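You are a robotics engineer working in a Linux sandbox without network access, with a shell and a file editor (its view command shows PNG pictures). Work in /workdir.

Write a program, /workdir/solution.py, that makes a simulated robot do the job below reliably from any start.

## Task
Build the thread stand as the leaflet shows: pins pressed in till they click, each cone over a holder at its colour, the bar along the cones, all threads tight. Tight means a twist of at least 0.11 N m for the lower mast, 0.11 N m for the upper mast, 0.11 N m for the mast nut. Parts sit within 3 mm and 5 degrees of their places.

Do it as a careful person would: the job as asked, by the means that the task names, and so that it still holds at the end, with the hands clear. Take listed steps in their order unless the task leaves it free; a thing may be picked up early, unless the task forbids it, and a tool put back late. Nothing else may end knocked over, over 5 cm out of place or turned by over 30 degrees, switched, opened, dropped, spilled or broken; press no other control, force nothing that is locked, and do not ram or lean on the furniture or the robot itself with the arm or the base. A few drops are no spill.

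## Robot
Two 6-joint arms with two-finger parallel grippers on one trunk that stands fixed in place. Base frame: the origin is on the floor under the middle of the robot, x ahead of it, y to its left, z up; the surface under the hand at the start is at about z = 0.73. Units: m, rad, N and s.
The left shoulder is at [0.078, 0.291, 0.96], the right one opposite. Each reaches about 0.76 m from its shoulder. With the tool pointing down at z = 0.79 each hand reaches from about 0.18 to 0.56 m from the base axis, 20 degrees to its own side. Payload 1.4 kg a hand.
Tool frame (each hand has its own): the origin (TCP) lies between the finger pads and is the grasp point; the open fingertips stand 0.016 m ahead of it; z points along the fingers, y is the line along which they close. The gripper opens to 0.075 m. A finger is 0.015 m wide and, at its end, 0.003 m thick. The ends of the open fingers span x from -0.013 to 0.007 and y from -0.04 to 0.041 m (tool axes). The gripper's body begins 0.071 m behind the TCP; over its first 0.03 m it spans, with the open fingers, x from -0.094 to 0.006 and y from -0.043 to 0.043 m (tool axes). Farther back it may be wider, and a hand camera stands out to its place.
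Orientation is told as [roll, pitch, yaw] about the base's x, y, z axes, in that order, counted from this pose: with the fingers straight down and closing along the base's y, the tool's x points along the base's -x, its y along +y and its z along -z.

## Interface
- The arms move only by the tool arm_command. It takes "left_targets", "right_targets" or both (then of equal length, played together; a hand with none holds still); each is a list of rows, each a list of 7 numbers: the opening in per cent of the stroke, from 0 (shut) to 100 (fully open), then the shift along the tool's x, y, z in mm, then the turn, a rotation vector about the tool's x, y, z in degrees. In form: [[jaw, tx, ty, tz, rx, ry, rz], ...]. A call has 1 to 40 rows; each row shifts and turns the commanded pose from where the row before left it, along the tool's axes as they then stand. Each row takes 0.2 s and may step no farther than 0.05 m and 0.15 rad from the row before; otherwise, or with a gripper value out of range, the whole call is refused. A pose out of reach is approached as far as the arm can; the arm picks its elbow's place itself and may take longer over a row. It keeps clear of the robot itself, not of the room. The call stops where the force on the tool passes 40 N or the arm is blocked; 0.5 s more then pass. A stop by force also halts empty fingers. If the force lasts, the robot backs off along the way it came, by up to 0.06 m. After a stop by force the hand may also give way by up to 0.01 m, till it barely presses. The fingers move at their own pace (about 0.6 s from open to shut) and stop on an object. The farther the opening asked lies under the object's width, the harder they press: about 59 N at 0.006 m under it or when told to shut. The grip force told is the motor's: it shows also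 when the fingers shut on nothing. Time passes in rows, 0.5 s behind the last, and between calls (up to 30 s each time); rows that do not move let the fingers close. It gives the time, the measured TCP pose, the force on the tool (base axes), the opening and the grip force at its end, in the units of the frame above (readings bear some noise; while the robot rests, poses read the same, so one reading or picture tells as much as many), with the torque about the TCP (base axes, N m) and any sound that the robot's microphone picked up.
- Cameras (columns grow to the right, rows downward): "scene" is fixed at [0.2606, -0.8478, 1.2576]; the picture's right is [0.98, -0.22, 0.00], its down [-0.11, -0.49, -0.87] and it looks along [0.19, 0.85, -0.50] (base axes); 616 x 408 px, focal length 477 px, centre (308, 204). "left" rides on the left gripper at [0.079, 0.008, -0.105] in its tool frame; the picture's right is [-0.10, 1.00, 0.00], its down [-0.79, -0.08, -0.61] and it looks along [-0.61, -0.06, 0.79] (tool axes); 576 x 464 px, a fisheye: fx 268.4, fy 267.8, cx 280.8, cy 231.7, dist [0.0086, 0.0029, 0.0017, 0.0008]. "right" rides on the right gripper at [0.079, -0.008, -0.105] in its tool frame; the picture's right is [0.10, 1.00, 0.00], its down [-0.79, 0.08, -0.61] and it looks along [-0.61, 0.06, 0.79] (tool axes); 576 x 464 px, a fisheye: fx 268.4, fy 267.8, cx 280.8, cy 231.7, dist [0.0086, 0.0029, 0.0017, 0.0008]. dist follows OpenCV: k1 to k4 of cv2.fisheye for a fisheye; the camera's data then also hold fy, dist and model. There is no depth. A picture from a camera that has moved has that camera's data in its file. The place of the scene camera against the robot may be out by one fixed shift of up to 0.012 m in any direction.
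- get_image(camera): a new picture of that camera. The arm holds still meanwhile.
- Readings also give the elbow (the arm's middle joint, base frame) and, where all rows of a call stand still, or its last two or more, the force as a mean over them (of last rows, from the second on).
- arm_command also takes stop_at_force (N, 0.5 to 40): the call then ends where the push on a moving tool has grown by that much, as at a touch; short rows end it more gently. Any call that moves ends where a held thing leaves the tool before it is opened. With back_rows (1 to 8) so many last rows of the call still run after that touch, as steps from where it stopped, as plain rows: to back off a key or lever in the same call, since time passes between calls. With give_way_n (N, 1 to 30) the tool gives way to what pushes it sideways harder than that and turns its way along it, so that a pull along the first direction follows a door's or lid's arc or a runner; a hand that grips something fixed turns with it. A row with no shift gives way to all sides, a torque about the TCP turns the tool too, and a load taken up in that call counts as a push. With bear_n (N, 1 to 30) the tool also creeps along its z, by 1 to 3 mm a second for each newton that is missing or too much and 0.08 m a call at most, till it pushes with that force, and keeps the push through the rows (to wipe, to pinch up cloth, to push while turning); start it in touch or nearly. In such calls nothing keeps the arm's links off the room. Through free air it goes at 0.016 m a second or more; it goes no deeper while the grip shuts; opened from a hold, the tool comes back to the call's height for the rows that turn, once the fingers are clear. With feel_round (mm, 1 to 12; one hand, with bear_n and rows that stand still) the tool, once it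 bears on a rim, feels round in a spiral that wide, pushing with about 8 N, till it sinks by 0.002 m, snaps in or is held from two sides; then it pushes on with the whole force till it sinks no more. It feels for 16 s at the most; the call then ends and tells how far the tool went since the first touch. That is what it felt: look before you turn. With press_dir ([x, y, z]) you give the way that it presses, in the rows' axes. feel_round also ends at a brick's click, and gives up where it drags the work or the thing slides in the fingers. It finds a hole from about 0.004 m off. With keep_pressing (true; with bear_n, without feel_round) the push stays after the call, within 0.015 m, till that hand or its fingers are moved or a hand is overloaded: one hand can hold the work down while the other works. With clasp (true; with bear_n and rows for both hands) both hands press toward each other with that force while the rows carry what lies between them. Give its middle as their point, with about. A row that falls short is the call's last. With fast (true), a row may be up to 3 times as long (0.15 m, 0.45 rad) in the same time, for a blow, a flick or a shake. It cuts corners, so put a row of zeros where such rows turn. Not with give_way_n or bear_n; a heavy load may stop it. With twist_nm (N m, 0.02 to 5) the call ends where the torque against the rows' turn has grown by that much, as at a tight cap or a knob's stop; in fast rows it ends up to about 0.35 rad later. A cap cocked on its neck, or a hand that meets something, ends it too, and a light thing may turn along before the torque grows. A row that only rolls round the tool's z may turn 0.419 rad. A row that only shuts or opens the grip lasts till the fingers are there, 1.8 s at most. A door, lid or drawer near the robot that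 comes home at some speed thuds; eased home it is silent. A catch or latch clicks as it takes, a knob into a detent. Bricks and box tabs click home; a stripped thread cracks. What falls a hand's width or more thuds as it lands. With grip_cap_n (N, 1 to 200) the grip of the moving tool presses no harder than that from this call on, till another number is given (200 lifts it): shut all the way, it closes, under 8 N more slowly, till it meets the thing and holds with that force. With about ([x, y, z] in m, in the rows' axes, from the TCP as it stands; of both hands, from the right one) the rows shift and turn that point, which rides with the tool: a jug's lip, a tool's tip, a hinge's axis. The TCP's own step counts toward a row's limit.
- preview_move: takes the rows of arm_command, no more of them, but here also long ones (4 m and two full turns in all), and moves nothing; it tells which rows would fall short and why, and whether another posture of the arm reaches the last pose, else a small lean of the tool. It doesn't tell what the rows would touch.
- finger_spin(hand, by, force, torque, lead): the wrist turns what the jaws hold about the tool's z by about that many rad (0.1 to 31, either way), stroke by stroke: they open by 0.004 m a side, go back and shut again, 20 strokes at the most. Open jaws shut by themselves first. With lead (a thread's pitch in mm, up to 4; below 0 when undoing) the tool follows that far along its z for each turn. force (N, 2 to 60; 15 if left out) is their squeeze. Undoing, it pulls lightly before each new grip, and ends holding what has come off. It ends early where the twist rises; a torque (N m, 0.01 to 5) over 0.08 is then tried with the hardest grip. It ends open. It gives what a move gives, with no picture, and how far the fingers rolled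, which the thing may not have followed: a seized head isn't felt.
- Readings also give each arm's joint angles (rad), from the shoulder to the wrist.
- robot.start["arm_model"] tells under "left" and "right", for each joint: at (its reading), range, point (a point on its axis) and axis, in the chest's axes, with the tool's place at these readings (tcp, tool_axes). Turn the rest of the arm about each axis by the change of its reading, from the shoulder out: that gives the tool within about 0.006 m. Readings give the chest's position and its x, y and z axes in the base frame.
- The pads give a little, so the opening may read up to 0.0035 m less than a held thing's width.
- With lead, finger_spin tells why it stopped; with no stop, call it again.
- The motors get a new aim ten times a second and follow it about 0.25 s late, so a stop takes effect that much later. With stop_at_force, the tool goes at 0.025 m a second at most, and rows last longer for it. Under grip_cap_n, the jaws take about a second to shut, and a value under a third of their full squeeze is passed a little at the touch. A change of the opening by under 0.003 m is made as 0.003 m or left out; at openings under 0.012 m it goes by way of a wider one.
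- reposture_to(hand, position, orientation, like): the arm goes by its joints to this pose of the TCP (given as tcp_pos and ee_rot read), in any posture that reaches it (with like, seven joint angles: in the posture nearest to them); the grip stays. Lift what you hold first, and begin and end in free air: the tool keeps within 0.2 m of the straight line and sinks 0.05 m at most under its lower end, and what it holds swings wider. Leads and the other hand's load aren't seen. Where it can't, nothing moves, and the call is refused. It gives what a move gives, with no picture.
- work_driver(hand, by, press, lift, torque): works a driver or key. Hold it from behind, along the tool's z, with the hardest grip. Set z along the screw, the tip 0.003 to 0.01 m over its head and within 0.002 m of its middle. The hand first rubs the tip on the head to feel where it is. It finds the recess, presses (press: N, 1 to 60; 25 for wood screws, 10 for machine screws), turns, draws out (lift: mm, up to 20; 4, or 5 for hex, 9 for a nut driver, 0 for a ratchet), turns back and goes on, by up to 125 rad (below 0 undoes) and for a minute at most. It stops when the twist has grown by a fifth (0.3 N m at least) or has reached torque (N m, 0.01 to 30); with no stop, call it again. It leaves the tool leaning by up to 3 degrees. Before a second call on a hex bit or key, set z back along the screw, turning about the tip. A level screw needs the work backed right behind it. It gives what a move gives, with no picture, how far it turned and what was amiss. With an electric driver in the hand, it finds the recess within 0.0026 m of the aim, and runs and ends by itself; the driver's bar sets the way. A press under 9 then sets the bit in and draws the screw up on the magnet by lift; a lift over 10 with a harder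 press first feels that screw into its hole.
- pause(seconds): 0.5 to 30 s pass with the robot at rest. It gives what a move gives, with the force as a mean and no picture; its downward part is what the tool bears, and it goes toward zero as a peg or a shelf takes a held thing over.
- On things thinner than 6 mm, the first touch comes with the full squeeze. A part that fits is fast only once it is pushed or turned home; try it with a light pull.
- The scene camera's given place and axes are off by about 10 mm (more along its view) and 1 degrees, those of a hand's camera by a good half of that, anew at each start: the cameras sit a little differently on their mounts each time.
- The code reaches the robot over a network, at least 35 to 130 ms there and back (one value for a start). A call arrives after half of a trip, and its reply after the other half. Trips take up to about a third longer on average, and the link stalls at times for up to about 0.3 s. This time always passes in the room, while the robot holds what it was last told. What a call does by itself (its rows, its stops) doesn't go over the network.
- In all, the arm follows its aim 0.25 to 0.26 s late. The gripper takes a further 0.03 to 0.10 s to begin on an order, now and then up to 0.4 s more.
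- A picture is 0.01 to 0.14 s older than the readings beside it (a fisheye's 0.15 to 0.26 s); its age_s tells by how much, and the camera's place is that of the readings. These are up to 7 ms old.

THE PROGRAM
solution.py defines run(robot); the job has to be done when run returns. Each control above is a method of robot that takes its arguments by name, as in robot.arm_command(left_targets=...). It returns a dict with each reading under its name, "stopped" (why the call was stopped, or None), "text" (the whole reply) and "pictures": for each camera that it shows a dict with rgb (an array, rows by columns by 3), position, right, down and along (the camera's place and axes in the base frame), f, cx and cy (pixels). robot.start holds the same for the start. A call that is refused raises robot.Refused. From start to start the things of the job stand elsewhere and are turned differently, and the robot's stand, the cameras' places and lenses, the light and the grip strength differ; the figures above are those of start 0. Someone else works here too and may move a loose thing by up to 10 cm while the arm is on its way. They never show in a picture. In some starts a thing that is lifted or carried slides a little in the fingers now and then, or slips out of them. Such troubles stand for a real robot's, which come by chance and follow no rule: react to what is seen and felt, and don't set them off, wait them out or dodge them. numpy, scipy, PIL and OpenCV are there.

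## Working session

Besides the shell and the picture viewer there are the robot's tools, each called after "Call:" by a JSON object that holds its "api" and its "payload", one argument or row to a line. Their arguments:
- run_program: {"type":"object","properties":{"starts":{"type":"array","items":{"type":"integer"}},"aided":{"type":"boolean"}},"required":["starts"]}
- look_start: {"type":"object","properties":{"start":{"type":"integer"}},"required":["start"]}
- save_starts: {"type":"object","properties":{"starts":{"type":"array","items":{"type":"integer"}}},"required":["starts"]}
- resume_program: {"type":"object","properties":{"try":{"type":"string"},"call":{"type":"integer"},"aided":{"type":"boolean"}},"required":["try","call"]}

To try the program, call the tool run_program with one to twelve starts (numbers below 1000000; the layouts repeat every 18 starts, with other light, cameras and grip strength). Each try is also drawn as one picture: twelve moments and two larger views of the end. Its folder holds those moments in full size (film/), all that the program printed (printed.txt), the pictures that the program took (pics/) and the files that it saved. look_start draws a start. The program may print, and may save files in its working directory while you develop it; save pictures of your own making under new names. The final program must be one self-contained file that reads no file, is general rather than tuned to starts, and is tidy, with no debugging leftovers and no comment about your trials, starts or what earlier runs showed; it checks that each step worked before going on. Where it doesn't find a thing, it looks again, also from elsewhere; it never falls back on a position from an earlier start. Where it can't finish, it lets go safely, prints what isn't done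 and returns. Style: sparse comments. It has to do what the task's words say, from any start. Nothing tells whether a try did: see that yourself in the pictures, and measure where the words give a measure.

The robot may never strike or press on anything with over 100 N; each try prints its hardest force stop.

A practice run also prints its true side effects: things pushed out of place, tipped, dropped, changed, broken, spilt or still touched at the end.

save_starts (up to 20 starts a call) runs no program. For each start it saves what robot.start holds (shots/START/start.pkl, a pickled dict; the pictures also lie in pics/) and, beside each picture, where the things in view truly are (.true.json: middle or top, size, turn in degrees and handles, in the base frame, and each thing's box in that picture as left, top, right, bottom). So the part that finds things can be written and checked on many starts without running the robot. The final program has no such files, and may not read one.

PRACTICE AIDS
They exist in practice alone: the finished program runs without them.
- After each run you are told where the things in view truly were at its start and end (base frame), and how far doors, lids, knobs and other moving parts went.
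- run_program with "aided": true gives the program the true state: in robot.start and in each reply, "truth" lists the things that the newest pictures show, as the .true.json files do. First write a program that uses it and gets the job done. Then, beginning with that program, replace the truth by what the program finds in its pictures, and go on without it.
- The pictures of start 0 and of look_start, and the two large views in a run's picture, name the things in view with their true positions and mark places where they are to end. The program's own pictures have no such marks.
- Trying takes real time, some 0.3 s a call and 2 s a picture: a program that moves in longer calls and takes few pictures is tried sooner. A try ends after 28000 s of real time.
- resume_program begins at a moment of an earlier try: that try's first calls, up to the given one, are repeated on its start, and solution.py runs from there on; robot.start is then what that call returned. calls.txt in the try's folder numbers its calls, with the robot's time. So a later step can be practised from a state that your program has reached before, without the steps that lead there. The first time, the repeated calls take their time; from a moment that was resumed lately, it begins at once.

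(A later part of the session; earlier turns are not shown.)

```bash
cd /workdir; cat src/40_arm.py src/50_plan.py src/60_job.py
```

```text
# ---------------------------------------------------------------- the arms

STROKE = 0.075
STRAIGHT = 0.3
REACH = np.array([0.5, 0.45, 0.4, 0.22, 0.18, 0.1])
STIFFNESS = np.array([80, 80, 80, 10, 10, 10])
APEX = np.array([(0.0036, -0.0404, 0.016), (0.0036, 0.0404, 0.016)])


class Calibration:
    """Where a hand and its camera truly are, given the joint readings."""
    # joint offsets, sag under gravity, play of the first two joints, arm's foot, flange, camera
    SIGMA = np.r_[[0.015] * 3, [0.035] * 3, 0.0005, 0.001, 0.002, 0.0005, 0.002, [0.003] * 3, [0.015] * 3,
                  [0.0006] * 3, [0.004] * 3, [0.005] * 3, [0.009] * 3]
    MEAN = np.r_[[0] * 6, 0.0005, 0.001, 0.001, 0.002, 0.005, [0] * 18]

    def __init__(self, kin, lens, mount):
        self.kin, self.lens, self.nominal, self.tips = kin, lens, mount, None
        self.set(self.MEAN)

    def set(self, x):
        self.x = x
        self.foot = shift(*self.kin.foot) @ twist(x[11:17]) @ shift(*-self.kin.foot)
        self.flange, self.mount = twist(x[17:23]), self.nominal @ twist(x[23:29])

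    def terms(self, q, way):
        """How the first eleven parameters turn each joint."""
        T, P, A = self.kin.chain(q)
        weights = [(1.5, (P[1] + P[2]) / 2), (1.0, (P[2] + P[3]) / 2), (1.55, (P[4] + T[:3, 3]) * 0.5)]
        load = [sum(9.81 * m * (A[j, 1] * (c - P[j])[0] - A[j, 0] * (c - P[j])[1]) for m, c in weights[j - 1:])
                for j in (1, 2, 3)]
        M = np.eye(6, 11)
        M[[1, 2, 3], [6, 7, 8]] = load
        M[0, 9], M[1, 10] = -way, math.tanh(load[0] / 0.3)
        return M

    def tool(self, q, way=0.0):
        return self.foot @ self.kin.fk(q + self.terms(q, way) @ self.x[:11]) @ self.flange

    def camera(self, q, way):
        """The camera's pose, and how it moves with the parameters (a twist in the base frame)."""
        M = self.terms(q, way)
        T, P, A = self.kin.chain(q + M @ self.x[:11])
        T = self.foot @ T @ self.flange
        J = np.hstack([np.vstack([np.cross(P, A).T, A.T]) @ M, adjoint(shift(*self.kin.foot)),
                       adjoint(T), adjoint(T @ self.mount)])
        return T @ self.mount, J


def calibrate(arms, sightings):
    """Fits the arms' errors to their fingertips and to sightings of the base; those of a group saw it in one place."""
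    groups = sorted({s.group for s in sightings})
    places = {s.group: s.view.T @ s.seen for s in sightings}
    places = {g: flat(*T[:2, 3], yaw_of(T)) for g, T in places.items()}
    n = len(Calibration.SIGMA)
    for _ in range(8):
        size = n * len(arms) + 3 * len(groups)
        H, b = np.eye(size), np.zeros(size)
        for k, arm in enumerate(arms):
            cal, own = arm.cal, np.arange(n) + n * k
            H[own, own] = cal.SIGMA ** -2
            b[own] = (cal.MEAN - cal.x) / cal.SIGMA ** 2
            if cal.tips is not None:
                pixels = [cal.lens.pixels(tf(inv(cal.mount @ twist(d)), APEX)).ravel()
                          for d in np.vstack([np.zeros(6), 1e-5 * np.eye(6)])]
                J = (np.array(pixels[1:]) - pixels[0]).T / 1e-5
                H[np.ix_(own[23:], own[23:])] += J.T @ J / 0.5 ** 2
                b[own[23:]] += J.T @ (cal.tips.ravel() - pixels[0]) / 0.5 ** 2
        for s in sightings:
            arm, B = s.view.arm, places[s.group]
            camera, J = arm.cal.camera(s.view.q, s.view.way)
            r = untwist(inv(s.seen) @ inv(camera) @ B)
            J = np.hstack([adjoint(inv(B)) @ J, -np.eye(6)[:, [0, 1, 5]]])
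            own = np.r_[np.arange(n) + n * arms.index(arm), np.arange(3) + n * len(arms) + 3 * groups.index(s.group)]
            s.misfit = r @ s.weight @ r
            W = s.weight / (1 + s.misfit / 20)
            H[np.ix_(own, own)] += J.T @ W @ J
            b[own] += J.T @ W @ r
        step = np.linalg.solve(H, b)
        for k, arm in enumerate(arms):
            arm.cal.set(arm.cal.x + step[n * k:n * k + n])
        for g, move in zip(groups, step[n * len(arms):].reshape(-1, 3)):
            places[g] = places[g] @ flat(*move, z=0)
    return places


class Sighting:
    """Where the base lay in one picture."""

    def __init__(self, view, fit, group):
        self.view, self.seen, self.group, self.misfit = view, inv(view.T) @ fit.T, group, 0.0
        cov = 2 * np.linalg.inv(fit.info + np.eye(6)) + camera_doubt(view, fit.T, 0.0006, 0.002)
        self.weight = np.linalg.inv(cov)


class Arm:
    def __init__(self, robot, name):
        start = robot.start
        self.robot, self.name = robot, name
        self.kin = Kinematics(start["arm_model"][name], np.array(start["chest position"]))
        self.q, self.way = self.kin.q0, 0.0
        self.read(start)
        lens = View(start["pictures"][name])
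        self.cal = Calibration(self.kin, lens, inv(self.reading) @ lens.T)
        self.command, self.adrift, self.jaw = self.reading, True, STROKE
        self.lag = np.array([[4, 10, 8, 6, 8, 7], [-4, -11, -7, -8, -7, -6]]) / 1000
        self.held, self.grip = None, None

    def read(self, reply):
        def get(key):
            return np.array(reply[f"{self.name}_{key}"])
        self.reading = pose(Rot.from_euler("xyz", get("ee_rot")).as_matrix() @ DOWN, get("tcp_pos"))
        q, coarse = self.kin.ik(self.reading), get("joint angles")[[0, 1, 3, 4, 5, 6]]
        if q is None or np.abs(q - coarse).max() > 0.01:
            q = coarse
        self.way = float(np.clip(self.way + (q[0] - self.q[0]) / 0.002, -1, 1))
        self.q, self.force, self.moment = q, get("contact_force"), get("moment")
        self.width, self.squeeze = float(get("grip_width")), float(get("grip_force"))
        self.text, self.stopped = reply["text"], reply["stopped"]

    @property
    def T(self):
        return self.cal.tool(self.q, self.way)

    def bearing(self, p):
        return math.atan2(p[1] - self.kin.foot[1], p[0] - self.kin.foot[0])

    def span(self, p):
        return norm((p - self.kin.foot)[:2])

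    def balls(self, Q, width=None, load=True):
        """Spheres that fill the arm, the hand and what it holds, for some postures."""
        Q = np.atleast_2d(Q)
        T, P, _ = self.kin.chain(Q + self.cal.terms(Q[len(Q) // 2], 0) @ self.cal.x[:11])
        hand = hand_balls(max(self.width, self.jaw) if width is None else width, self.cal.mount)
        if self.held and load:
            hand = np.vstack([hand, np.c_[tf(self.grip, self.held.shape.balls[:, :3]), self.held.shape.balls[:, 3]]])
        links = [(P[:, j] + s * (P[:, j + 1] - P[:, j]))[:, None] for j, parts in ((1, 4), (2, 6), (3, 2))
                 for s in np.arange(1, parts + 1) / parts]
        X = np.concatenate([*links, hand[:, :3] @ T[:, :3, :3].transpose(0, 2, 1) + T[:, None, :3, 3]], 1)
        return tf(self.cal.foot, X), np.r_[[0.045] * len(links), hand[:, 3]]

    def solve(self, T, margin=0.03):
        """The joint readings at which the hand truly has the pose T."""
        aim = T
        for _ in range(3):
            q = self.kin.ik(aim)
            if q is None:
                if aim is not T:
                    return None
                aim = self.reading @ inv(self.T) @ T
                continue
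            aim = T @ inv(self.cal.tool(q, self.way)) @ self.kin.fk(q)
        return self.kin.ik(aim, margin)

    def play(self, poses, jaws=None, **options):
        """Commands these poses, a row each. Tells whether all rows ran."""
        jaws = [self.jaw] * len(poses) if jaws is None else jaws
        for first in range(0, len(poses), 40):
            part, rows = poses[first:first + 40], []
            for before, T, jaw in zip([self.command] + part, part, jaws[first:]):
                step = untwist(inv(before) @ T)
                rows.append([float(np.clip(jaw / STROKE * 100, 0, 100)), *map(float, step[:3] * 1000),
                             *map(float, step[3:] / DEG)])
            try:
                self.read(self.robot.arm_command(**{self.name + "_targets": rows}, **options))
            except self.robot.Refused as refusal:
                raise Trouble(f"a move of the {self.name} arm was refused: {refusal}") from refusal
            self.command, self.jaw = T, jaw
            ran, lost = not self.stopped and "out of reach" not in self.text, "left the tool" in self.text
            if not ran:
                self.command, self.adrift = self.reading, True
                if "now the measured one" not in self.text and not lost:
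                    self.realign()
            if lost:
                self.read(self.robot.pause(seconds=0.5))
            if self.held and not self.jaw and self.width < 0.0035:
                name, self.held = self.held.name, None
                raise Trouble(f"the {name} slipped out of the {self.name} hand")
            if not ran:
                return False
        return True

    def holds(self, shape):
        return -0.0065 < self.width - HOLDS[shape].across < 0.003 + 0.007 * (shape in (CONE, HOLDER))

    def realign(self):
        """Makes the robot's aim known again: rows count from it, and a stop leaves it only near the reading."""
        T = self.reading
        angles = Rot.from_matrix(T[:3, :3] @ DOWN).as_euler("xyz")
        try:
            self.read(self.robot.reposture_to(hand=self.name, position=T[:3, 3].tolist(), orientation=angles.tolist(),
                                              like=np.insert(self.q, 2, 0).tolist()))
            self.command, self.adrift = T, False
        except self.robot.Refused:
            rows = [[self.jaw / STROKE * 100, 0, 0, -0.5, 0, 0, 0]] * 4
            self.read(self.robot.arm_command(**{self.name + "_targets": rows}, stop_at_force=0.5))
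            self.command = self.reading
            dev_note(self, "reposture refused")  #dev

    def steps(self, waypoints, pace):
        """Postures from the present one through the waypoints, a row apart, easing out at the end."""
        path = [self.q]
        for q in waypoints:
            T = self.kin.fk(np.linspace(path[-1], q, 9))
            moves = np.array([untwist(inv(a) @ b) for a, b in zip(T, T[1:])])
            size = 8 * max(norm(moves[:, :3], axis=1).max() / pace, norm(moves[:, 3:], axis=1).max() / min(0.135, 5 * pace))
            path += list(np.linspace(path[-1], q, int(size) + 2)[1:]) + [q] * int(size > 3 and q is not waypoints[-1])
        last = path.pop()
        if np.abs(last - path[-1]) @ REACH > 0.006:
            path += [path[-1] + share * (last - path[-1]) for share in (0.55, 0.85)]
        return np.array(path + [last])

    def lead(self, path, slack=0.002):
        """The commands for a path: each joint that has to move is led by what friction holds it back."""
        rest = self.lag.mean(0)
        commands, way = [], np.zeros(6)
        for k in range(1, len(path)):
            ahead = path[min(k + 1, len(path) - 1)] - path[k - 1]
            far = np.abs(path[-1] - path[0]) + np.ptp(path, axis=0) > 2 * slack
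            way = np.where(far & (np.abs(ahead) > 1e-4), np.sign(ahead), way)
            commands.append(path[k] + np.where(way > 0, self.lag[0], np.where(way < 0, self.lag[1], rest)))
        return np.array(commands), way

    def rows_to(self, commands):
        poses = [self.command]
        low = np.maximum(self.kin.limit[:, 0] + 0.005, [-9, -9, STRAIGHT, -9, -9, -9])
        for T in self.kin.fk(np.clip(commands, low, self.kin.limit[:, 1] - 0.005)):
            step = untwist(inv(poses[-1]) @ T)
            n = int(max(norm(step[:3]) / 0.049, norm(step[3:]) / 0.148)) + 1
            poses += [poses[-1] @ twist(step * k / n) for k in range(1, n)] + [T]
        return poses[1:]

    def follow(self, waypoints, pace=0.035, learn=True, push=None, **options):
        """Moves through some postures. push is a point of the tool and a force that it exerts meanwhile."""
        path = self.steps(waypoints, pace)
        commands, way = self.lead(path)
        if push:
            commands += [self.strain(q, *push) for q in path[1:]]
        poses = self.rows_to(commands)
        ran = self.play(poses + poses[-1:], **options)
        dev_lag(self, path, commands, way, ran, learn and not push)  #dev
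        if ran and learn and not push:
            lag = commands[-1] - self.q
            for side, sign in enumerate((1, -1)):
                seen = (way == sign) & (np.abs(self.q - path[0]) > 0.002)
                stuck = (way == sign) & ~seen
                self.lag[side] += np.where(seen, 0.5 * (lag - self.lag[side]), np.where(stuck, 0.0015 * sign, 0))
            self.lag = np.clip(self.lag, -0.04, 0.04)
        return ran

    def postures(self, poses):
        path = [self.solve(T, 0.01) for T in poses]
        if any(q is None for q in path):
            raise Trouble(f"a move is out of the {self.name} arm's reach")
        return path

    def slide(self, T, pace=0.012, **options):
        """Moves the hand in a straight line."""
        start = self.T
        step = untwist(inv(start) @ T)
        n = int(max(norm(step[:3]) / 0.02, norm(step[3:]) / 0.1)) + 1
        return self.follow(self.postures([start @ twist(step * k / n) for k in range(1, n + 1)]), pace, **options)

    def settle(self, T, tolerance=0.001, point=(0, 0, 0), tries=6, upright=0.4):
        """Nudges the joints till a point of the tool is where the pose T puts it; height counts less."""
        goal, scale = tf(T, point), np.array([1, 1, upright, 0.06, 0.06, 0.04])
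        for attempt in range(tries + 1):
            now = self.T
            error = np.r_[goal - tf(now, point), untwist(T @ inv(now))[3:]] * scale
            if norm(error) < tolerance or attempt == tries:
                break
            _, P, A = self.kin.chain(self.q)
            J = np.vstack([np.cross(A, tf(now, point) - P).T, A.T]) * scale[:, None]
            best = (np.inf, None)
            for mask in range(1, 64):
                use = np.array([mask >> j & 1 for j in range(6)], bool)
                dq = np.zeros(6)
                dq[use] = np.linalg.lstsq(J[:, use], error, rcond=None)[0]
                cost = norm(error - J @ dq) ** 2 + norm(J[:, use] * 0.0025) ** 2
                if cost < best[0] and np.abs(dq[use]).min() > 0.002 and np.abs(dq).max() < 0.15:
                    best = (cost, dq)
            if best[1] is None or not self.follow([self.q + best[1]]):
                break
        return norm(error)

    def strain(self, q, point, force):
        """How far the commands have to lie beyond q for a point of the tool to exert this force."""
        T, P, A = self.kin.chain(q)
        return np.cross(A, tf(T, point) - P) @ force / STIFFNESS

    def bear(self, T, point, force, rows=3):
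        """Exerts a force at the pose T without the soft joints giving way sideways."""
        q = self.postures([T])[0]
        goal = q + self.lag.mean(0) + self.strain(q, point, force)
        start = self.kin.ik(self.command)
        return self.play(self.rows_to([*np.linspace(goal if start is None else start, goal, rows + 1)[1:], goal]))

    def set_jaw(self, width):
< truncated lines 300-412 >
... + r).max() + 0.01), -0.6, 0.55)

    def other(self, arm):
        return self.right if arm is self.left else self.left

    def room(self, arm, but=(), alone=False, **hand):
        things = [t for t in self.things if t not in but] + [UNSEEN] * self.unsure
        return Room(arm, None if alone else self.other(arm), things, self.bounds, **hand)

    def go(self, arm, q):
        if arm.adrift:
            arm.realign()
        route = None if q is None else self.room(arm).route(q)
        if route is None:
            raise Trouble(f"the {arm.name} hand has no free way")
        if not arm.follow(route, 0.025 if arm.held else 0.04):
            raise Trouble(f"the {arm.name} arm was stopped on its way")

    def rest(self, arm, spare=None):
        """Parks an arm; higher up if the other one needs room for the posture spare."""
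        side = np.sign(arm.kin.foot[1])
        for x, z, tilt in RESTS:
            q = arm.solve(tool_pose((x, 0.35 * side, z + 0.02 * bool(arm.held)), 0.15 * side, tilt))
            if spare is None or apart(arm.balls(q), self.other(arm).balls(spare)).min() > 0.09:
                break
        if np.abs(q - arm.q).max() > 0.1:
            self.go(arm, q)

    def visit(self, arm, T):
        """Takes a hand to the pose T, with the other one out of its way."""
        q = arm.solve(T)
        self.rest(self.other(arm), q)
        self.go(arm, q)

    def look(self, arm):
        view = View(self.robot.get_image(camera=arm.name)["pictures"][arm.name])
        view.arm, view.q, view.way = arm, arm.q, arm.way
        view.hands = [(a, a.q, a.way, a.width, a.held, a.grip) for a in self.arms]
        for a in self.arms:
            if a.held:
                a.held.T = a.T @ a.grip
        self.cover(view)
        return view

    def cover(self, view):
        """Poses a view by the newest calibration, and notes what hides what in it."""
        view.T, view.covers = view.arm.cal.tool(view.q, view.way) @ view.arm.cal.mount, []
        places = {thing: thing.T for thing in self.things}
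        for arm, q, way, width, held, grip in view.hands:
            view.cover("hand", arm.cal.tool(q, way), finger_slices(width))
            if held:
                places[held] = arm.cal.tool(q, way) @ grip
        for thing, T in places.items():
            view.cover(thing, T, thing.shape.slices)

    def survey(self, offset=0.0):
        """Pictures of the whole work area from high up."""
        views = []
        for arm in self.arms:
            if arm.held:
                continue
            self.rest(self.other(arm))
            side, arm.jaw = np.sign(arm.kin.foot[1]), STROKE
            for x, y, z, heading, tilt in SURVEY:
                for lift in (0, 0.06):
                    p = (x + offset / 2 - lift, (y - offset) * side, z + lift)
                    q = arm.solve(tool_pose(p, (heading + 3 * offset) * side, tilt + lift))
                    if q is not None and self.room(arm).clearance(q)[0] > 0.03:
                        self.go(arm, q)
                        views.append(self.look(arm))
                        break
        return views

    def vantage(self, arm, thing, liking):
        """A posture with a free, slanting view of a thing; liking rates the bearing of the line of sight."""
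        rng, room, other = np.random.default_rng(2), self.room(arm), self.other(arm)
        X = tf(thing.T, np.outer([0.05, 0.3, 0.55], thing.shape.height * UP))
        solids = Solids([t for t in self.things if t is not thing and (t.seat is None or norm((t.p - thing.p)[:2]) > 0.01)])
        hand, radii = other.balls(other.q, load=False)
        options = []
        for _ in range(400):
            way, slope = arm.bearing(thing.p) + rng.uniform(-1.2, 1.2), rng.uniform(0.55, 1.1)
            distance, above, aside = rng.uniform(0.2, 0.32), rng.uniform(0.3, 0.6), rng.uniform(-0.5, 0.5)
            merit = liking(way) + 0.6 * slope - 2.5 * distance - 0.2 * abs(aside) - 0.2 * abs(way - arm.bearing(thing.p))
            eye = X[1] - distance * rotv([0, 0, way]) @ (math.sin(slope), 0, -math.cos(slope))
            T = tool_pose((0, 0, 0), way + aside, slope - 0.66 + above)
            options.append((merit, eye, shift(*(eye - tf(T, arm.cal.mount[:3, 3]))) @ T))
        for _, eye, T in sorted(options, key=lambda option: -option[0]):
            q = arm.solve(T, 0.1)
            rays = np.linspace(X, np.tile(eye, (3, 1)), 25)[3:].reshape(-1, 3)
            if q is not None and room.clearance(q)[0] > 0.03 and solids.distance(rays).min() > 0.003 \
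                    and (norm(rays[:, None] - hand[0], axis=-1) - radii).min() > 0 and room.route(q):
                return q
        return None

    def refit(self, thing, view, slack=0.003, turn=0.02, doubt=1.0):
        """Fits a resting thing near where it is held to be; the base is fitted with what is fast in it."""
        things = [thing] + [t for t in self.things if thing is self.base and t.seat is not None and t.shape in FAST]
        cov = level_spread(thing.T, slack, 0.0002, 0.001, turn)
        return Fit([view], things, thing.T, cov + camera_doubt(view, thing.T, 0.001 * doubt, 0.004 * doubt))

    def move_base(self, T):
        self.base.T = flat(*T[:2, 3], yaw_of(T))
        for thing in self.things:
            if thing.seat is not None:
                thing.T = self.base.T @ thing.seat

    def spot_base(self, view):
        """The base's fits, either way round, in a view whose pose is only roughly known."""
        for _, T in itertools.islice(standing([view], bare_table([view]), self.base.shape, "plate"), 1):
            for yaw in (0, math.pi):
                guess = flat(*T[:2, 3], yaw_of(T) % math.pi + yaw)
                for scale in (1, 0.7, 0.4):
                    ray = np.r_[unit(tf(inv(guess), view.T[:3, 3])), 0, 0, 0]
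                    cov = spread(0.012, 0.004, 0.002, 0.04, 0.035, 0.03) + np.outer(ray, ray) * 0.03 ** 2
                    fit = Fit([view], [self.base], guess, cov * scale ** 2)
                    guess = fit.T
                yield fit
        view.forget()

    def find_base(self):
        """Finds the base in an overview and takes a first measure of the arms' errors from it."""
        for offset in (0, 0.07, -0.05):
            self.things = []
            found = [(view, fits) for view in self.survey(offset) for fits in [list(self.spot_base(view))] if fits]
            way = int(np.argmax([sum(fits[k].score ** 4 * fits[k].count for _, fits in found) for k in (0, 1)]))
            dev_note(self, "base", " ".join("%s%.2f/%.2f" % (v.arm.name[0], f[way].score, f[1 - way].score) for v, f in found))  #dev
            found = [(view, fits[way]) for view, fits in found if fits[way].score > 0.6 and fits[way].count > 150]
            if {view.arm for view, _ in found} == set(self.arms):
                break
        else:
            raise Trouble("the base isn't in sight")
        for view, fit in found:
            self.base.T = fit.T
        self.base.shape.order = label_order([(view, fit.T) for view, fit in found])
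        self.things, self.sightings = [self.base], [Sighting(view, fit, 0) for view, fit in found]
        self.move_base(calibrate(self.arms, self.sightings)[0])
        far = tf(self.base.T, corners(-0.195, 0.195, -0.055, 0.055, 0))[:, 0].max() + 0.04
        self.bounds = self.bounds._replace(far=max(far, self.bounds.far))

    def calibration_looks(self, arm, count):
        """Postures with the base in view that tell most about the arm's errors."""
        rng, room, found = np.random.default_rng(len(self.sightings)), self.room(arm), []
        for _ in range(500):
            aim = tf(self.base.T, (rng.uniform(-0.1, 0.1), rng.uniform(-0.04, 0.04), PLATE))
            T = tool_pose(aim, arm.bearing(aim) + rng.uniform(-1.4, 1.4), rng.uniform(0, 0.8))
            T = T @ twist([0, 0, 0, rng.uniform(-0.25, 0.25), 0, 0])
            ray = T[:3, :3] @ (-0.4, 0, 0.92)
            T[:3, 3] = aim - ray * (rng.uniform(0.87, 1.0) - aim[2]) / max(-ray[2], 0.45)
            q = arm.solve(T, 0.1) if ray[2] < -0.45 else None
            if q is not None and room.clearance(q)[0] > 0.04:
                camera, J = arm.cal.camera(q, 0)
                found.append((q, np.diag([1000] * 3 + [300] * 3) @ adjoint(inv(camera)) @ J))
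        H, chosen = np.diag(Calibration.SIGMA ** -2), []
        for _ in range(min(count, len(found))):
            cov = np.linalg.inv(H)
            q, J = found.pop(int(np.argmax([np.linalg.det(np.eye(6) + J @ cov @ J.T) for _, J in found])))
            H += J.T @ J
            chosen.append(q)
        while chosen:
            yield chosen.pop(int(np.argmin(np.abs(np.array(chosen) - arm.q) @ REACH)))

    def calibrate(self, count, doubt):
        """Looks at the base from many sides to learn the arms' errors."""
        group, fresh = len(self.sightings), []
        for arm in self.arms:
            self.rest(self.other(arm))
            arm.jaw, views = STROKE, []
            for q in self.calibration_looks(arm, count):
                self.go(arm, q)
                views.append(self.look(arm))
                fit = self.refit(self.base, views[-1], 0.004, doubt=doubt)
                views[-1].forget()
                if fit.score > 0.5 and fit.count > 100:
                    fresh.append(Sighting(views[-1], fit, group))
            if sum(s.view.arm is arm for s in fresh) < 0.6 * count:
                raise Trouble("the base isn't where it was")
            if arm.cal.tips is None:
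                arm.cal.tips = fingertips(views)
        place = calibrate(self.arms, self.sightings + fresh)[group]
        dev_note(self, "misfits", np.array([s.misfit for s in self.sightings + fresh]))  #dev
        if np.percentile([s.misfit for s in fresh], 75) > 8:
            raise Trouble("the base has moved meanwhile")
        self.sightings += fresh
        self.move_base(place)
        self.base.shape.order = label_order([(s.view, s.view.T @ s.seen) for s in self.sightings])

    def count(self, name):
        return sum(t.name == name for t in self.things)

    def admit(self, views, kind, T, slack):
        """Adds a thing to those known if its edges show near the pose T."""
        if self.count(kind.name) >= kind.count:
            return
        thing = Thing(kind.name, kind.shape, T)
        score, found = confirm(views, thing, slack)
        thing.T = rested(found, T)
        core = tf(thing.T, thing.shape.core)
        if kind.paint == "steel":
            painted = evidence(views, core, "dark", None)[0].mean() < 0.4
        else:
            painted = evidence(views, core, kind.paint)[0].mean() > 0.2
        free = all(Solids([t]).distance(core).min() > 0 for t in self.things
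                    if t.shape in HOLDS and (t.seat is None or t.shape is thing.shape))
        if score > (0.3 if kind.paint == "wood" else 0.48) and painted and free:
            self.things.append(thing)
            dev_found(self, thing, score)  #dev
            for view in views:
                self.cover(view)

    def list_things(self, views):
        """Finds the racks and the parts that are neither in the stand nor in a hand."""
        racks = [t for t in self.things if t.shape in (PIN_RACK, MAST_RACK)]
        self.things = [t for t in self.things if t is self.base or t.seat is not None or t in (self.left.held, self.right.held)]
        for view in views:
            self.cover(view)
        bare = bare_table(views)
        self.locate_base(views, bare)
        if self.pending and not (self.left.held or self.right.held):
            name, seat = self.pending
            for rise in (0, 0.003, 0.006, 0.009) if KINDS[name].shape in (PIN, *THREADED) else (0,):
                self.admit(views, KINDS[name], self.base.T @ shift(seat.x, AXIS_Y, seat.z + rise), 0.0015)
        for kind in KINDS.values():
            if kind.shape in SLOTS:
                rack, places, foot = SLOTS[kind.shape]
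                for T in [t.T @ shift(x, 0, foot) for t in self.things if t.name == rack for x in places]:
                    self.admit(views, kind, T, 0.003)
            elif self.count(kind.name) < kind.count:
                allowed = Solids(self.things).distance(cells_at(0.005)) > 0.005
                for _, T in itertools.islice(standing(views, bare, kind.shape, kind.paint, allowed), kind.count + 4):
                    self.admit(views, kind, T, 0.007)
            self.things += [t for t in racks if t.name == kind.name and not self.count(t.name)]

    def locate_base(self, views, bare):
        score, T = confirm(views, self.base, 0.004)
        if score < 0.45:
            fast = [t for t in self.things if t.seat is not None]
            for view in views:
                view.covers = [c for c in view.covers if c[1] is not self.base and c[1] not in fast]
            for _, T in itertools.islice(standing(views, bare, self.base.shape, "plate"), 1):
                self.move_base(flat(*T[:2, 3], yaw_of(self.base.T) + wrap(yaw_of(T) - yaw_of(self.base.T), math.pi)))
            for view in views:
                self.cover(view)
            score, T = confirm(views, self.base, 0.01)
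        dev_note(self, "base found", score, untwist(inv(self.base.T) @ T) * MM)  #dev
        if score < 0.35:
            raise Trouble("the base isn't in sight")
        self.move_base(T)
        for view in views:
            self.cover(view)

    def missing(self):
        return [kind.name for kind in KINDS.values() if self.count(kind.name) < kind.count]

    def take_stock(self):
        """Looks where everything is, and again from elsewhere while something is missing."""
        views = []
        for offset in (0, 0.07, -0.05):
            views = views[-8:] + self.survey(offset)
            self.list_things(views)
            dev_note(self, "missing", self.missing())  #dev
            if not self.missing():
                break
        if self.ground is None:
            X = np.vstack([tf(t.T, t.shape.balls[:, :3]) for t in self.things])
            self.ground = cv2.convexHull(np.float32(X[:, :2]))
            self.bounds = Bounds(max(self.bounds.left, X[:, 1].max() + 0.07), min(X[:, 1].min() - 0.08, -0.6),
                                 max(self.bounds.far, X[:, 0].max() + 0.03))
        self.unsure = False

    def check_things(self, view):
        """Makes sure that the view shows no bare table where a thing should be."""
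        for thing in self.things:
            paint = KINDS[thing.name].paint if thing.name in KINDS else None
            if paint not in (None, "steel") and thing.shape is not LOWER and thing.seat is None \
                    and thing not in (self.left.held, self.right.held) and norm(thing.p - view.T[:3, 3]) < 0.45:
                seen, told = evidence([view], tf(thing.T, thing.shape.core), paint, but=[thing])
                if told.sum() >= 2 and seen.sum() / told.sum() < -0.25:
                    raise Trouble(f"the {thing.name} has been moved")
```

```bash
cd /workdir; cat src/70_handle.py src/75_haul.py
```

```text
# ---------------------------------------------------------------- picking and placing

Plan = namedtuple("Plan", "merit arm thing grip heading")
TILTS = (0.35, 0.5, 0.62, 0.74, 0.86, 0.98)


def nominal_grip(shape, tilt):
    hold = HOLDS[shape]
    return inv(tool_pose((-hold.back, 0, hold.height), 0, tilt))


def hand_pose(grip, p, heading):
    """The hand's pose that stands a part at p."""
    return flat(p[0], p[1], heading, p[2]) @ inv(grip)


def clear_height(shape):
    """How far the hand has to rise for its fingers to be over a part."""
    return shape.height - HOLDS[shape].height + 0.032


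class Handler(Worker):
    def loose(self, name):
        return [t for t in self.things if t.name == name and t.seat is None]

    def headings(self, arm, shape, T):
        if shape is BAR:
            return [yaw_of(T), yaw_of(T) + math.pi]
        return arm.bearing(T[:3, 3]) + np.arange(-90, 91, 15) * DEG

    def approach(self, room, grip, p, headings, rise):
        """The merit of the best heading for the hand at a part that stands at p and over it, and that heading."""
        best, arm = (-np.inf, None), room.arm
        for heading in sorted(headings, key=lambda h: abs(wrap(h - arm.bearing(p)))):
            merit = 1 - 0.15 * abs(wrap(heading - arm.bearing(p)))
            if merit < best[0]:
                break
            ends = [arm.solve(raised(hand_pose(grip, p, heading), dz), 0.07) for dz in (rise, 0.008, 0)]
            if any(q is None for q in ends):
                continue
            gaps = room.clearance([*np.linspace(ends[0], ends[1], int(rise / 0.02) + 2), ends[2]])
            merit -= max(1 - gaps[:-1].min() / 0.014, 0) + max(0.9 - ends[0][2], 0)
            if min(gaps[:-1].min() - 0.004, gaps[-1]) > (-0.005 if arm.held else 0) and merit > best[0]:
                best = (merit, heading)
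        return best

    def swing(self, room, grip, p):
        """The headings, clockwise, through which the hand can turn a part that stands at p."""
        arm, ends = room.arm, []
        for way in (1, -1):
            turn = -0.1
            while turn < 1.15:
                q = arm.solve(hand_pose(grip, p, arm.bearing(p) + way * (turn + 0.1)), 0.1)
                if q is None or room.clearance(q)[0] < 0.008:
                    break
                turn += 0.1
            ends.append(arm.bearing(p) + way * turn)
        return ends

    def room_at(self, arm, thing, p, **hand):
        """The room for a hand with a part at p, without the part and what it is fitted onto."""
        mates = [t for t in self.things if t.seat is not None and t.shape is not CONE and norm((t.p - p)[:2]) < 0.01]
        return self.room(arm, [thing, *mates], **{"alone": True, "width": HOLDS[thing.shape].gape, "load": False, **hand})

    def placing(self, arm, thing, grip, goal, rise):
        """The merit of setting a part down at the pose goal, and the heading for it."""
        room = self.room_at(arm, thing, goal[:3, 3])
        merit, heading = self.approach(room, grip, goal[:3, 3], self.headings(arm, thing.shape, goal), rise)
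        if heading is not None and thing.shape in THREADED and goal[2, 3] > TABLE + PLATE:
            first, last = self.swing(room, grip, goal[:3, 3])
            merit = merit - max(1.8 - (first - last), 0) if first - last > 0.6 else -np.inf
        return merit, heading

    def plan(self, things, goal, rise, arms=None):
        """The best way to take one of these parts to the pose goal (with None: just to take it)."""
        best = Plan(-np.inf, None, None, None, None)
        for arm, tilt in itertools.product(arms or self.arms, TILTS):
            shape, merit = things[0].shape, 1 - 0.5 * tilt
            grip = nominal_grip(shape, tilt)
            near = [t for t in things if arm.span(t.p) < 0.74]
            if arm.held or not near or merit + 1 < best.merit:
                continue
            if goal is not None:
                merit += self.placing(arm, things[0], grip, goal, rise)[0] - 1
            for thing in near:
                if merit + 1 > best.merit:
                    value, heading = self.approach(self.room_at(arm, thing, thing.p), grip, thing.p,
                                                   self.headings(arm, shape, thing.T), clear_height(shape))
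                    if merit + value > best.merit:
                        best = Plan(merit + value, arm, thing, grip, heading)
        return best

    def sight(self, thing, view):
        """Where a resting thing is, as the hand that took this view sees it."""
        fit = self.refit(thing, view)
        if fit.score < 0.5:
            wide = self.refit(thing, view, 0.009, 0.05)
            fit = wide if wide.score > fit.score + 0.1 else fit
        dev_fit(self, "sight", thing, view, fit)  #dev
        if fit.score < 0.3:
            raise Trouble(f"the {thing.name} isn't where it was")
        return fit.T

    def grasp(self, plan):
        _, arm, thing, grip, heading = plan
        shape, hold = thing.shape, HOLDS[thing.shape]
        arm.jaw = hold.gape
        self.visit(arm, raised(hand_pose(grip, thing.p, heading), clear_height(shape)))
        view = self.look(arm)
        self.check_things(view)
        T = self.sight(thing, view)
        if shape is BAR:
            heading += wrap(yaw_of(T) - heading, math.pi)
        thing.T = flat(*T[:2, 3], heading, T[2, 3])
        T = thing.T @ inv(grip)
        arm.slide(raised(T, 0.004))
        if arm.settle(T, 0.0013, tries=8, upright=0.8) > 0.005:
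            raise Trouble(f"the {arm.name} hand doesn't get to the {thing.name}")
        arm.set_jaw(0)
        dev_note(self, "gripped", arm.width * 1000, arm.squeeze, untwist(inv(T) @ arm.T) * MM)  #dev
        if not arm.holds(shape):
            arm.set_jaw(hold.gape)
            raise Trouble(f"the fingers missed the {thing.name}")
        found = inv(arm.T) @ thing.T
        pitch = untwist(found @ inv(grip))[4]
        arm.held, arm.grip = thing, pose(rotv([0, pitch, 0]) @ grip[:3, :3], found[:3, 3] * (1, 0, 1))

    def pick(self, plan):
        self.grasp(plan)
        plan.arm.slide(raised(plan.arm.T, 0.035 if plan.thing.shape is PIN else 0.028), learn=False)

    def fit_held(self, arm, view, grip, slide=0.0008, turn=0.012):
        """Fits the held part near a grip; the other hand's view comes with a doubt of its own, which is left out again."""
        A, T = adjoint(inv(grip)), arm.T @ grip
        cov = A @ spread(0.001, 0.0005, 0.001, 0.004, turn, 0.004) @ A.T + spread(0, 0, slide, 0, 0, 0)
        total = cov + camera_doubt(view, T, 0.0015, 0.004) * (view.arm is not arm)
        fit = Fit([view], [arm.held], T, total)
        fit.grip = grip @ twist(cov @ np.linalg.solve(total, untwist(inv(T) @ fit.T)))
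        return fit

    def side_view(self, arm):
        """The other hand's picture of the held part, taken along the line on which the fingers close."""
        other, across = self.other(arm), yaw_of(arm.T @ pose(DOWN)) + math.pi / 2
        q = None if other.held else self.vantage(other, arm.held, lambda way: abs(math.cos(way - across)))
        if q is None:
            return None
        self.go(other, q)
        view = self.look(other)
        self.rest(other, arm.q)
        return view

    def regard_held(self, arm, view, doubtful=False):
        """Measures how the part sits in the fingers; if it may have slid or turned, the other hand looks as well."""
        thing, grip = arm.held, arm.grip
        best = self.fit_held(arm, view, grip)
        slid = max((self.fit_held(arm, view, grip @ shift(0, 0, -way), 0.003) for way in (0.007, 0.014, 0.021, 0.028)),
                   key=lambda fit: fit.merit)
        dev_fit(self, "held %.1f %.1f" % (slid.merit - best.merit, (inv(grip) @ slid.grip)[2, 3] * 1000), thing, view, best)  #dev
        if slid.merit > best.merit + 2 + 0.03 * best.count:
            best, doubtful = slid, True
        side = self.side_view(arm) if doubtful or best.score < 0.35 else None
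        if side:
            pairs = []
            for way, pitch in itertools.product((-0.006, 0, 0.008, 0.016, 0.024), (-0.36, -0.24, -0.12, 0, 0.12, 0.24, 0.36)):
                far = self.fit_held(arm, side, twist([0, 0, 0, 0, pitch, 0]) @ grip @ shift(0, 0, -way), 0.003, 0.05)
                pairs.append((far.merit - abs(way) / 0.012 - abs(pitch) / 0.15, far))
            pairs = [(merit + near.merit, far, near) for merit, far in sorted(pairs, key=lambda pair: -pair[0])[:6]
                     for near in [self.fit_held(arm, view, far.grip, 0.002, 0.008)]]
            _, far, near = max(pairs, key=lambda pair: pair[0])
            dev_fit(self, "side", thing, side, far)  #dev
            dev_fit(self, "again", thing, view, near)  #dev
            if far.score > 0.4 and far.share > 0.4 and near.score > 0.35:
                best = near
        if best.score > 0.25:
            arm.grip = best.grip
            thing.T = arm.T @ arm.grip

    def release(self, arm):
        thing = arm.held
        thing.T = arm.T @ arm.grip
        arm.held = None
        arm.set_jaw(HOLDS[thing.shape].gape)
        self.back_off(arm, clear_height(thing.shape))

    def back_off(self, arm, rise):
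        start, ahead = arm.T, unit(arm.T[:3, 2] * LEVEL)
        for way in (UP, UP - 0.4 * ahead, UP - ahead, -start[:3, 2]):
            path = [arm.solve(shift(*(share * rise * way)) @ start, 0.05) for share in (0.25, 0.5, 0.75, 1)]
            if path[-1] is not None:
                return arm.follow([q for q in path if q is not None], 0.012)
        return arm.follow([arm.q + arm.kin.sign * (0, -2 * rise, 0, 0, 0, 0)], 0.012)

    def put_down(self, arm, goal):
        """Stands the held part on the table."""
        thing, p = arm.held, goal[:3, 3]
        heading = self.placing(arm, thing, arm.grip, goal, 0.03)[1]
        if heading is None:
            raise Trouble(f"the {thing.name} can't be put down there")
        self.visit(arm, hand_pose(arm.grip, p + 0.03 * UP, heading))
        self.regard_held(arm, self.look(arm))
        arm.slide(hand_pose(arm.grip, p + 0.003 * UP, heading))
        arm.slide(hand_pose(arm.grip, p - 0.002 * UP, heading), 0.003, push=(arm.grip[:3, 3], -1.5 * UP))
        self.release(arm)
        thing.T = flat(*thing.p[:2], yaw_of(thing.T))
        thing.T = rested(self.sight(thing, self.look(arm)), thing.T)

    def on_table(self, X, margin=0.0):
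        """Whether points lie within the ground on which things were found."""
        return np.array([cv2.pointPolygonTest(self.ground, (float(x), float(y)), True) >= margin
                         for x, y in np.reshape(X, (-1, 3))[:, :2]]).reshape(np.shape(X)[:-1])

    def free_spots(self, thing, wish, keep_free=()):
        """Poses on the table with room for a part, the nearest to wish first."""
        solids = Solids([t for t in self.things if t is not thing] + list(keep_free) + CHEST)
        grid = np.mgrid[0.2:0.7:0.025, -0.5:0.5:0.025].reshape(2, -1).T
        grid = np.c_[grid, np.full(len(grid), TABLE)]
        grid = grid[self.on_table(grid) & (solids.distance(grid + 0.008 * UP) > 0.03)]
        balls = thing.shape.balls[thing.shape.balls[:, 2] < 0.02]
        for p in sorted(grid, key=wish):
            for yaw in np.arange(12) * 15 * DEG if thing.shape is BAR else [0]:
                T = flat(*p[:2], yaw)
                X = tf(T, balls[:, :3])
                if (solids.distance(X) - balls[:, 3]).min() > 0.025 and self.on_table(X[::5], -0.02).all():
                    yield T

    def set_aside(self, thing, wish, keep_free=(), goal=None, rise=0.0):
        """Moves a part to a free spot, from which it can later be taken to goal."""
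        holder = [arm for arm in self.arms if arm.held is thing]
        best, was, judged = (-np.inf, None, None), thing.T, 0
        for spot in self.free_spots(thing, wish, keep_free):
            if holder:
                there = Plan(self.placing(holder[0], thing, holder[0].grip, spot, 0.03)[0], holder[0], thing, None, None)
            else:
                there = self.plan([thing], spot, 0.03)
            if there.merit == -np.inf:
                continue
            there.arm.held, held, thing.T = None, there.arm.held, spot
            merit = min(self.plan([thing], goal, rise).merit, there.merit + 0.3)
            there.arm.held, thing.T = held, was
            judged += 1
            if merit > best[0]:
                best = (merit, there, spot)
            if best[0] > 1.3 - 0.02 * judged:
                break
        merit, there, spot = best
        dev_note(self, "aside", thing.name, merit, judged, spot is not None and (spot[:3, 3], yaw_of(spot), there.arm.name))  #dev
        if spot is None:
            raise Trouble(f"there is no free spot for the {thing.name}")
        if not holder:
            self.pick(there)
        self.put_down(there.arm, spot)


# ---------------------------------------------------------------- bringing the base within reach

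class Hauler(Handler):
    def stud(self, T=None):
        return tf(self.base.T if T is None else T, (0, AXIS_Y, BOSS))

    def site(self):
        """The pose within easy reach that the base is drawn to, the ground it sweeps, and what is in its way."""
        start, others = self.base.T, [t for t in self.things if t is not self.base]
        feet = [tf(t.T, t.shape.balls[:, :3]) * LEVEL + (TABLE + 0.01) * UP for t in others]
        owner = np.repeat(np.arange(len(others)), [len(X) for X in feet])
        feet, radii = np.vstack(feet), np.hstack([t.shape.balls[:, 3] for t in others])

        def awkward(T):
            return max(self.left.span(self.stud(T)) - 0.48, 0) + max(self.right.span(self.stud(T)) - 0.5, 0)

        best = (awkward(start) - 0.04, None, [], [])
        for x, y in itertools.product(np.arange(0.43, start[0, 3], 0.01), np.arange(-0.1, 0.101, 0.01)):
            T = flat(x, y, yaw_of(start))
            if awkward(T) >= best[0] or not self.on_table(tf(T, corners(-0.18, 0.18, -0.04, 0.04, 0)), -0.01).all():
                continue
            sweep = [Thing("way", self.base.shape, start + s * (T - start)) for s in np.linspace(0.15, 1, 6)]
            touched = [others[k] for k in set(owner[Solids(sweep).distance(feet) - radii < 0.018])]
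            cost = awkward(T) + 0.025 * len(touched) + 0.02 * norm((T - start)[:2, 3])
            if cost < best[0] and all(t.shape in (BAR, NUT, HOLDER, CONE) for t in touched):
                best = (cost, T, sweep, touched)
        return best[1:]

    def stud_grip(self, arm, way):
        """The best way to take the base by its stud and draw it along way: merit, grip and heading."""
        room, p = self.room(arm, [self.base], alone=True, width=0.03), self.stud()
        for tilt in TILTS:
            grip = inv(shift(0, 0, 0.0075) @ tool_pose((0, 0, 0), 0, tilt) @ shift(0, 0, -0.007))
            options = []
            for heading in arm.bearing(p) + np.arange(-45, 46, 15) * DEG:
                merits = [self.approach(room, grip, p + s * way, [heading], 0.035)[0] for s in (0, 0.5, 1)]
                options.append((min(merits), grip, heading))
            best = max(options, key=lambda option: option[0])
            if best[0] > 1.1 - tilt or tilt == TILTS[-1]:
                return best

    def haul(self, arm, way):
        """Draws the base a short way by its stud, lifting some of its weight."""
        merit, grip, heading = self.stud_grip(arm, way)
        if merit == -np.inf:
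            raise Trouble("the base is out of reach")
        arm.jaw = 0.03
        self.visit(arm, hand_pose(grip, self.stud() + 0.035 * UP, heading))
        view = self.look(arm)
        self.check_things(view)
        frame = self.sight(self.base, view)
        start, point = self.stud(frame), tf(grip, (0, 0, 0.0075))
        arm.slide(hand_pose(grip, start + 0.004 * UP, heading))
        arm.settle(hand_pose(grip, start, heading), 0.0012, upright=1)
        arm.set_jaw(0)
        pull, moved = 9.0, np.zeros(3)
        for _ in range(40):
            rest = way - moved
            if norm(rest) < 0.008 or not 0.004 < arm.width < 0.012:
                break
            step = unit(rest) * min(norm(rest), 0.015)
            ran = arm.bear(hand_pose(grip, start + moved + step, heading), point, pull * (unit(rest) + 0.7 * UP))
            before, moved = moved, (tf(arm.T @ grip, (0, 0, 0)) - start) * LEVEL
            pull = float(np.clip(pull + 1.5 * (1 - (moved - before) @ step / (step @ step)), 3, 17)) if ran else 6.0
            dev_note(self, "pull %.1f" % pull, moved * 1000, (tf(arm.T @ grip, (0, 0, 0)) - start)[2] * 1000, arm.force, arm.width)  #dev
        arm.set_jaw(0.03)
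        self.move_base(shift(*moved) @ frame)
        self.back_off(arm, 0.06)
        self.move_base(self.sight(self.base, self.look(arm)))

    def draw_in(self):
        """Clears the way and draws the base to where both hands can work on it."""
        T, sweep, in_way = self.site()
        dev_note(self, "site", T is not None and T[:3, 3], [t.name for t in in_way])  #dev
        if T is None:
            return
        for thing in in_way:
            if thing.shape is not BAR:
                self.set_aside(thing, lambda p: norm(p - thing.p), sweep)
        arms = sorted(self.arms, key=lambda arm: arm.span(self.stud()))
        bars = [t for t in in_way if t.shape is BAR]
        if bars and not any(arm.held for arm in arms):
            plans = [self.plan(bars, None, 0, [self.other(arm)]) for arm in arms]
            way = unit(self.stud(T) - self.stud()) * 0.03
            self.things.remove(bars[0])
            merits = [min(plan.merit, 0.5 + self.stud_grip(arm, way)[0]) for arm, plan in zip(arms, plans)]
            self.things.append(bars[0])
            dev_note(self, "bar arms", merits, [p.merit for p in plans])  #dev
            if max(merits) == -np.inf:
                raise Trouble("the bar can't be lifted out of the base's way")
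            self.pick(plans[int(np.argmax(merits))])
        arm = [arm for arm in arms if not arm.held][0]
        for _ in range(6):
            way = self.stud(T) - self.stud()
            if norm(way) > 0.015:
                self.haul(arm, way / math.ceil(norm(way) / 0.13))

    def park_bar(self):
        """Lays the bar down where it can be reached when the cones stand on the base."""
        bar = self.left.held or self.right.held
        if not bar:
            return
        coming = [Thing("cone", CONE, self.base.T @ shift(x, AXIS_Y, PLATE)) for x in STATIONS]
        coming.append(Thing("mast", LOWER, self.base.T @ shift(0, AXIS_Y, BOSS)))
        self.things += coming
        try:
            self.set_aside(bar, lambda p: norm(p - self.stud()), (), self.base.T @ shift(0, AXIS_Y, MAST_TOP), 0.041)
        finally:
            self.things = [t for t in self.things if t not in coming]
```

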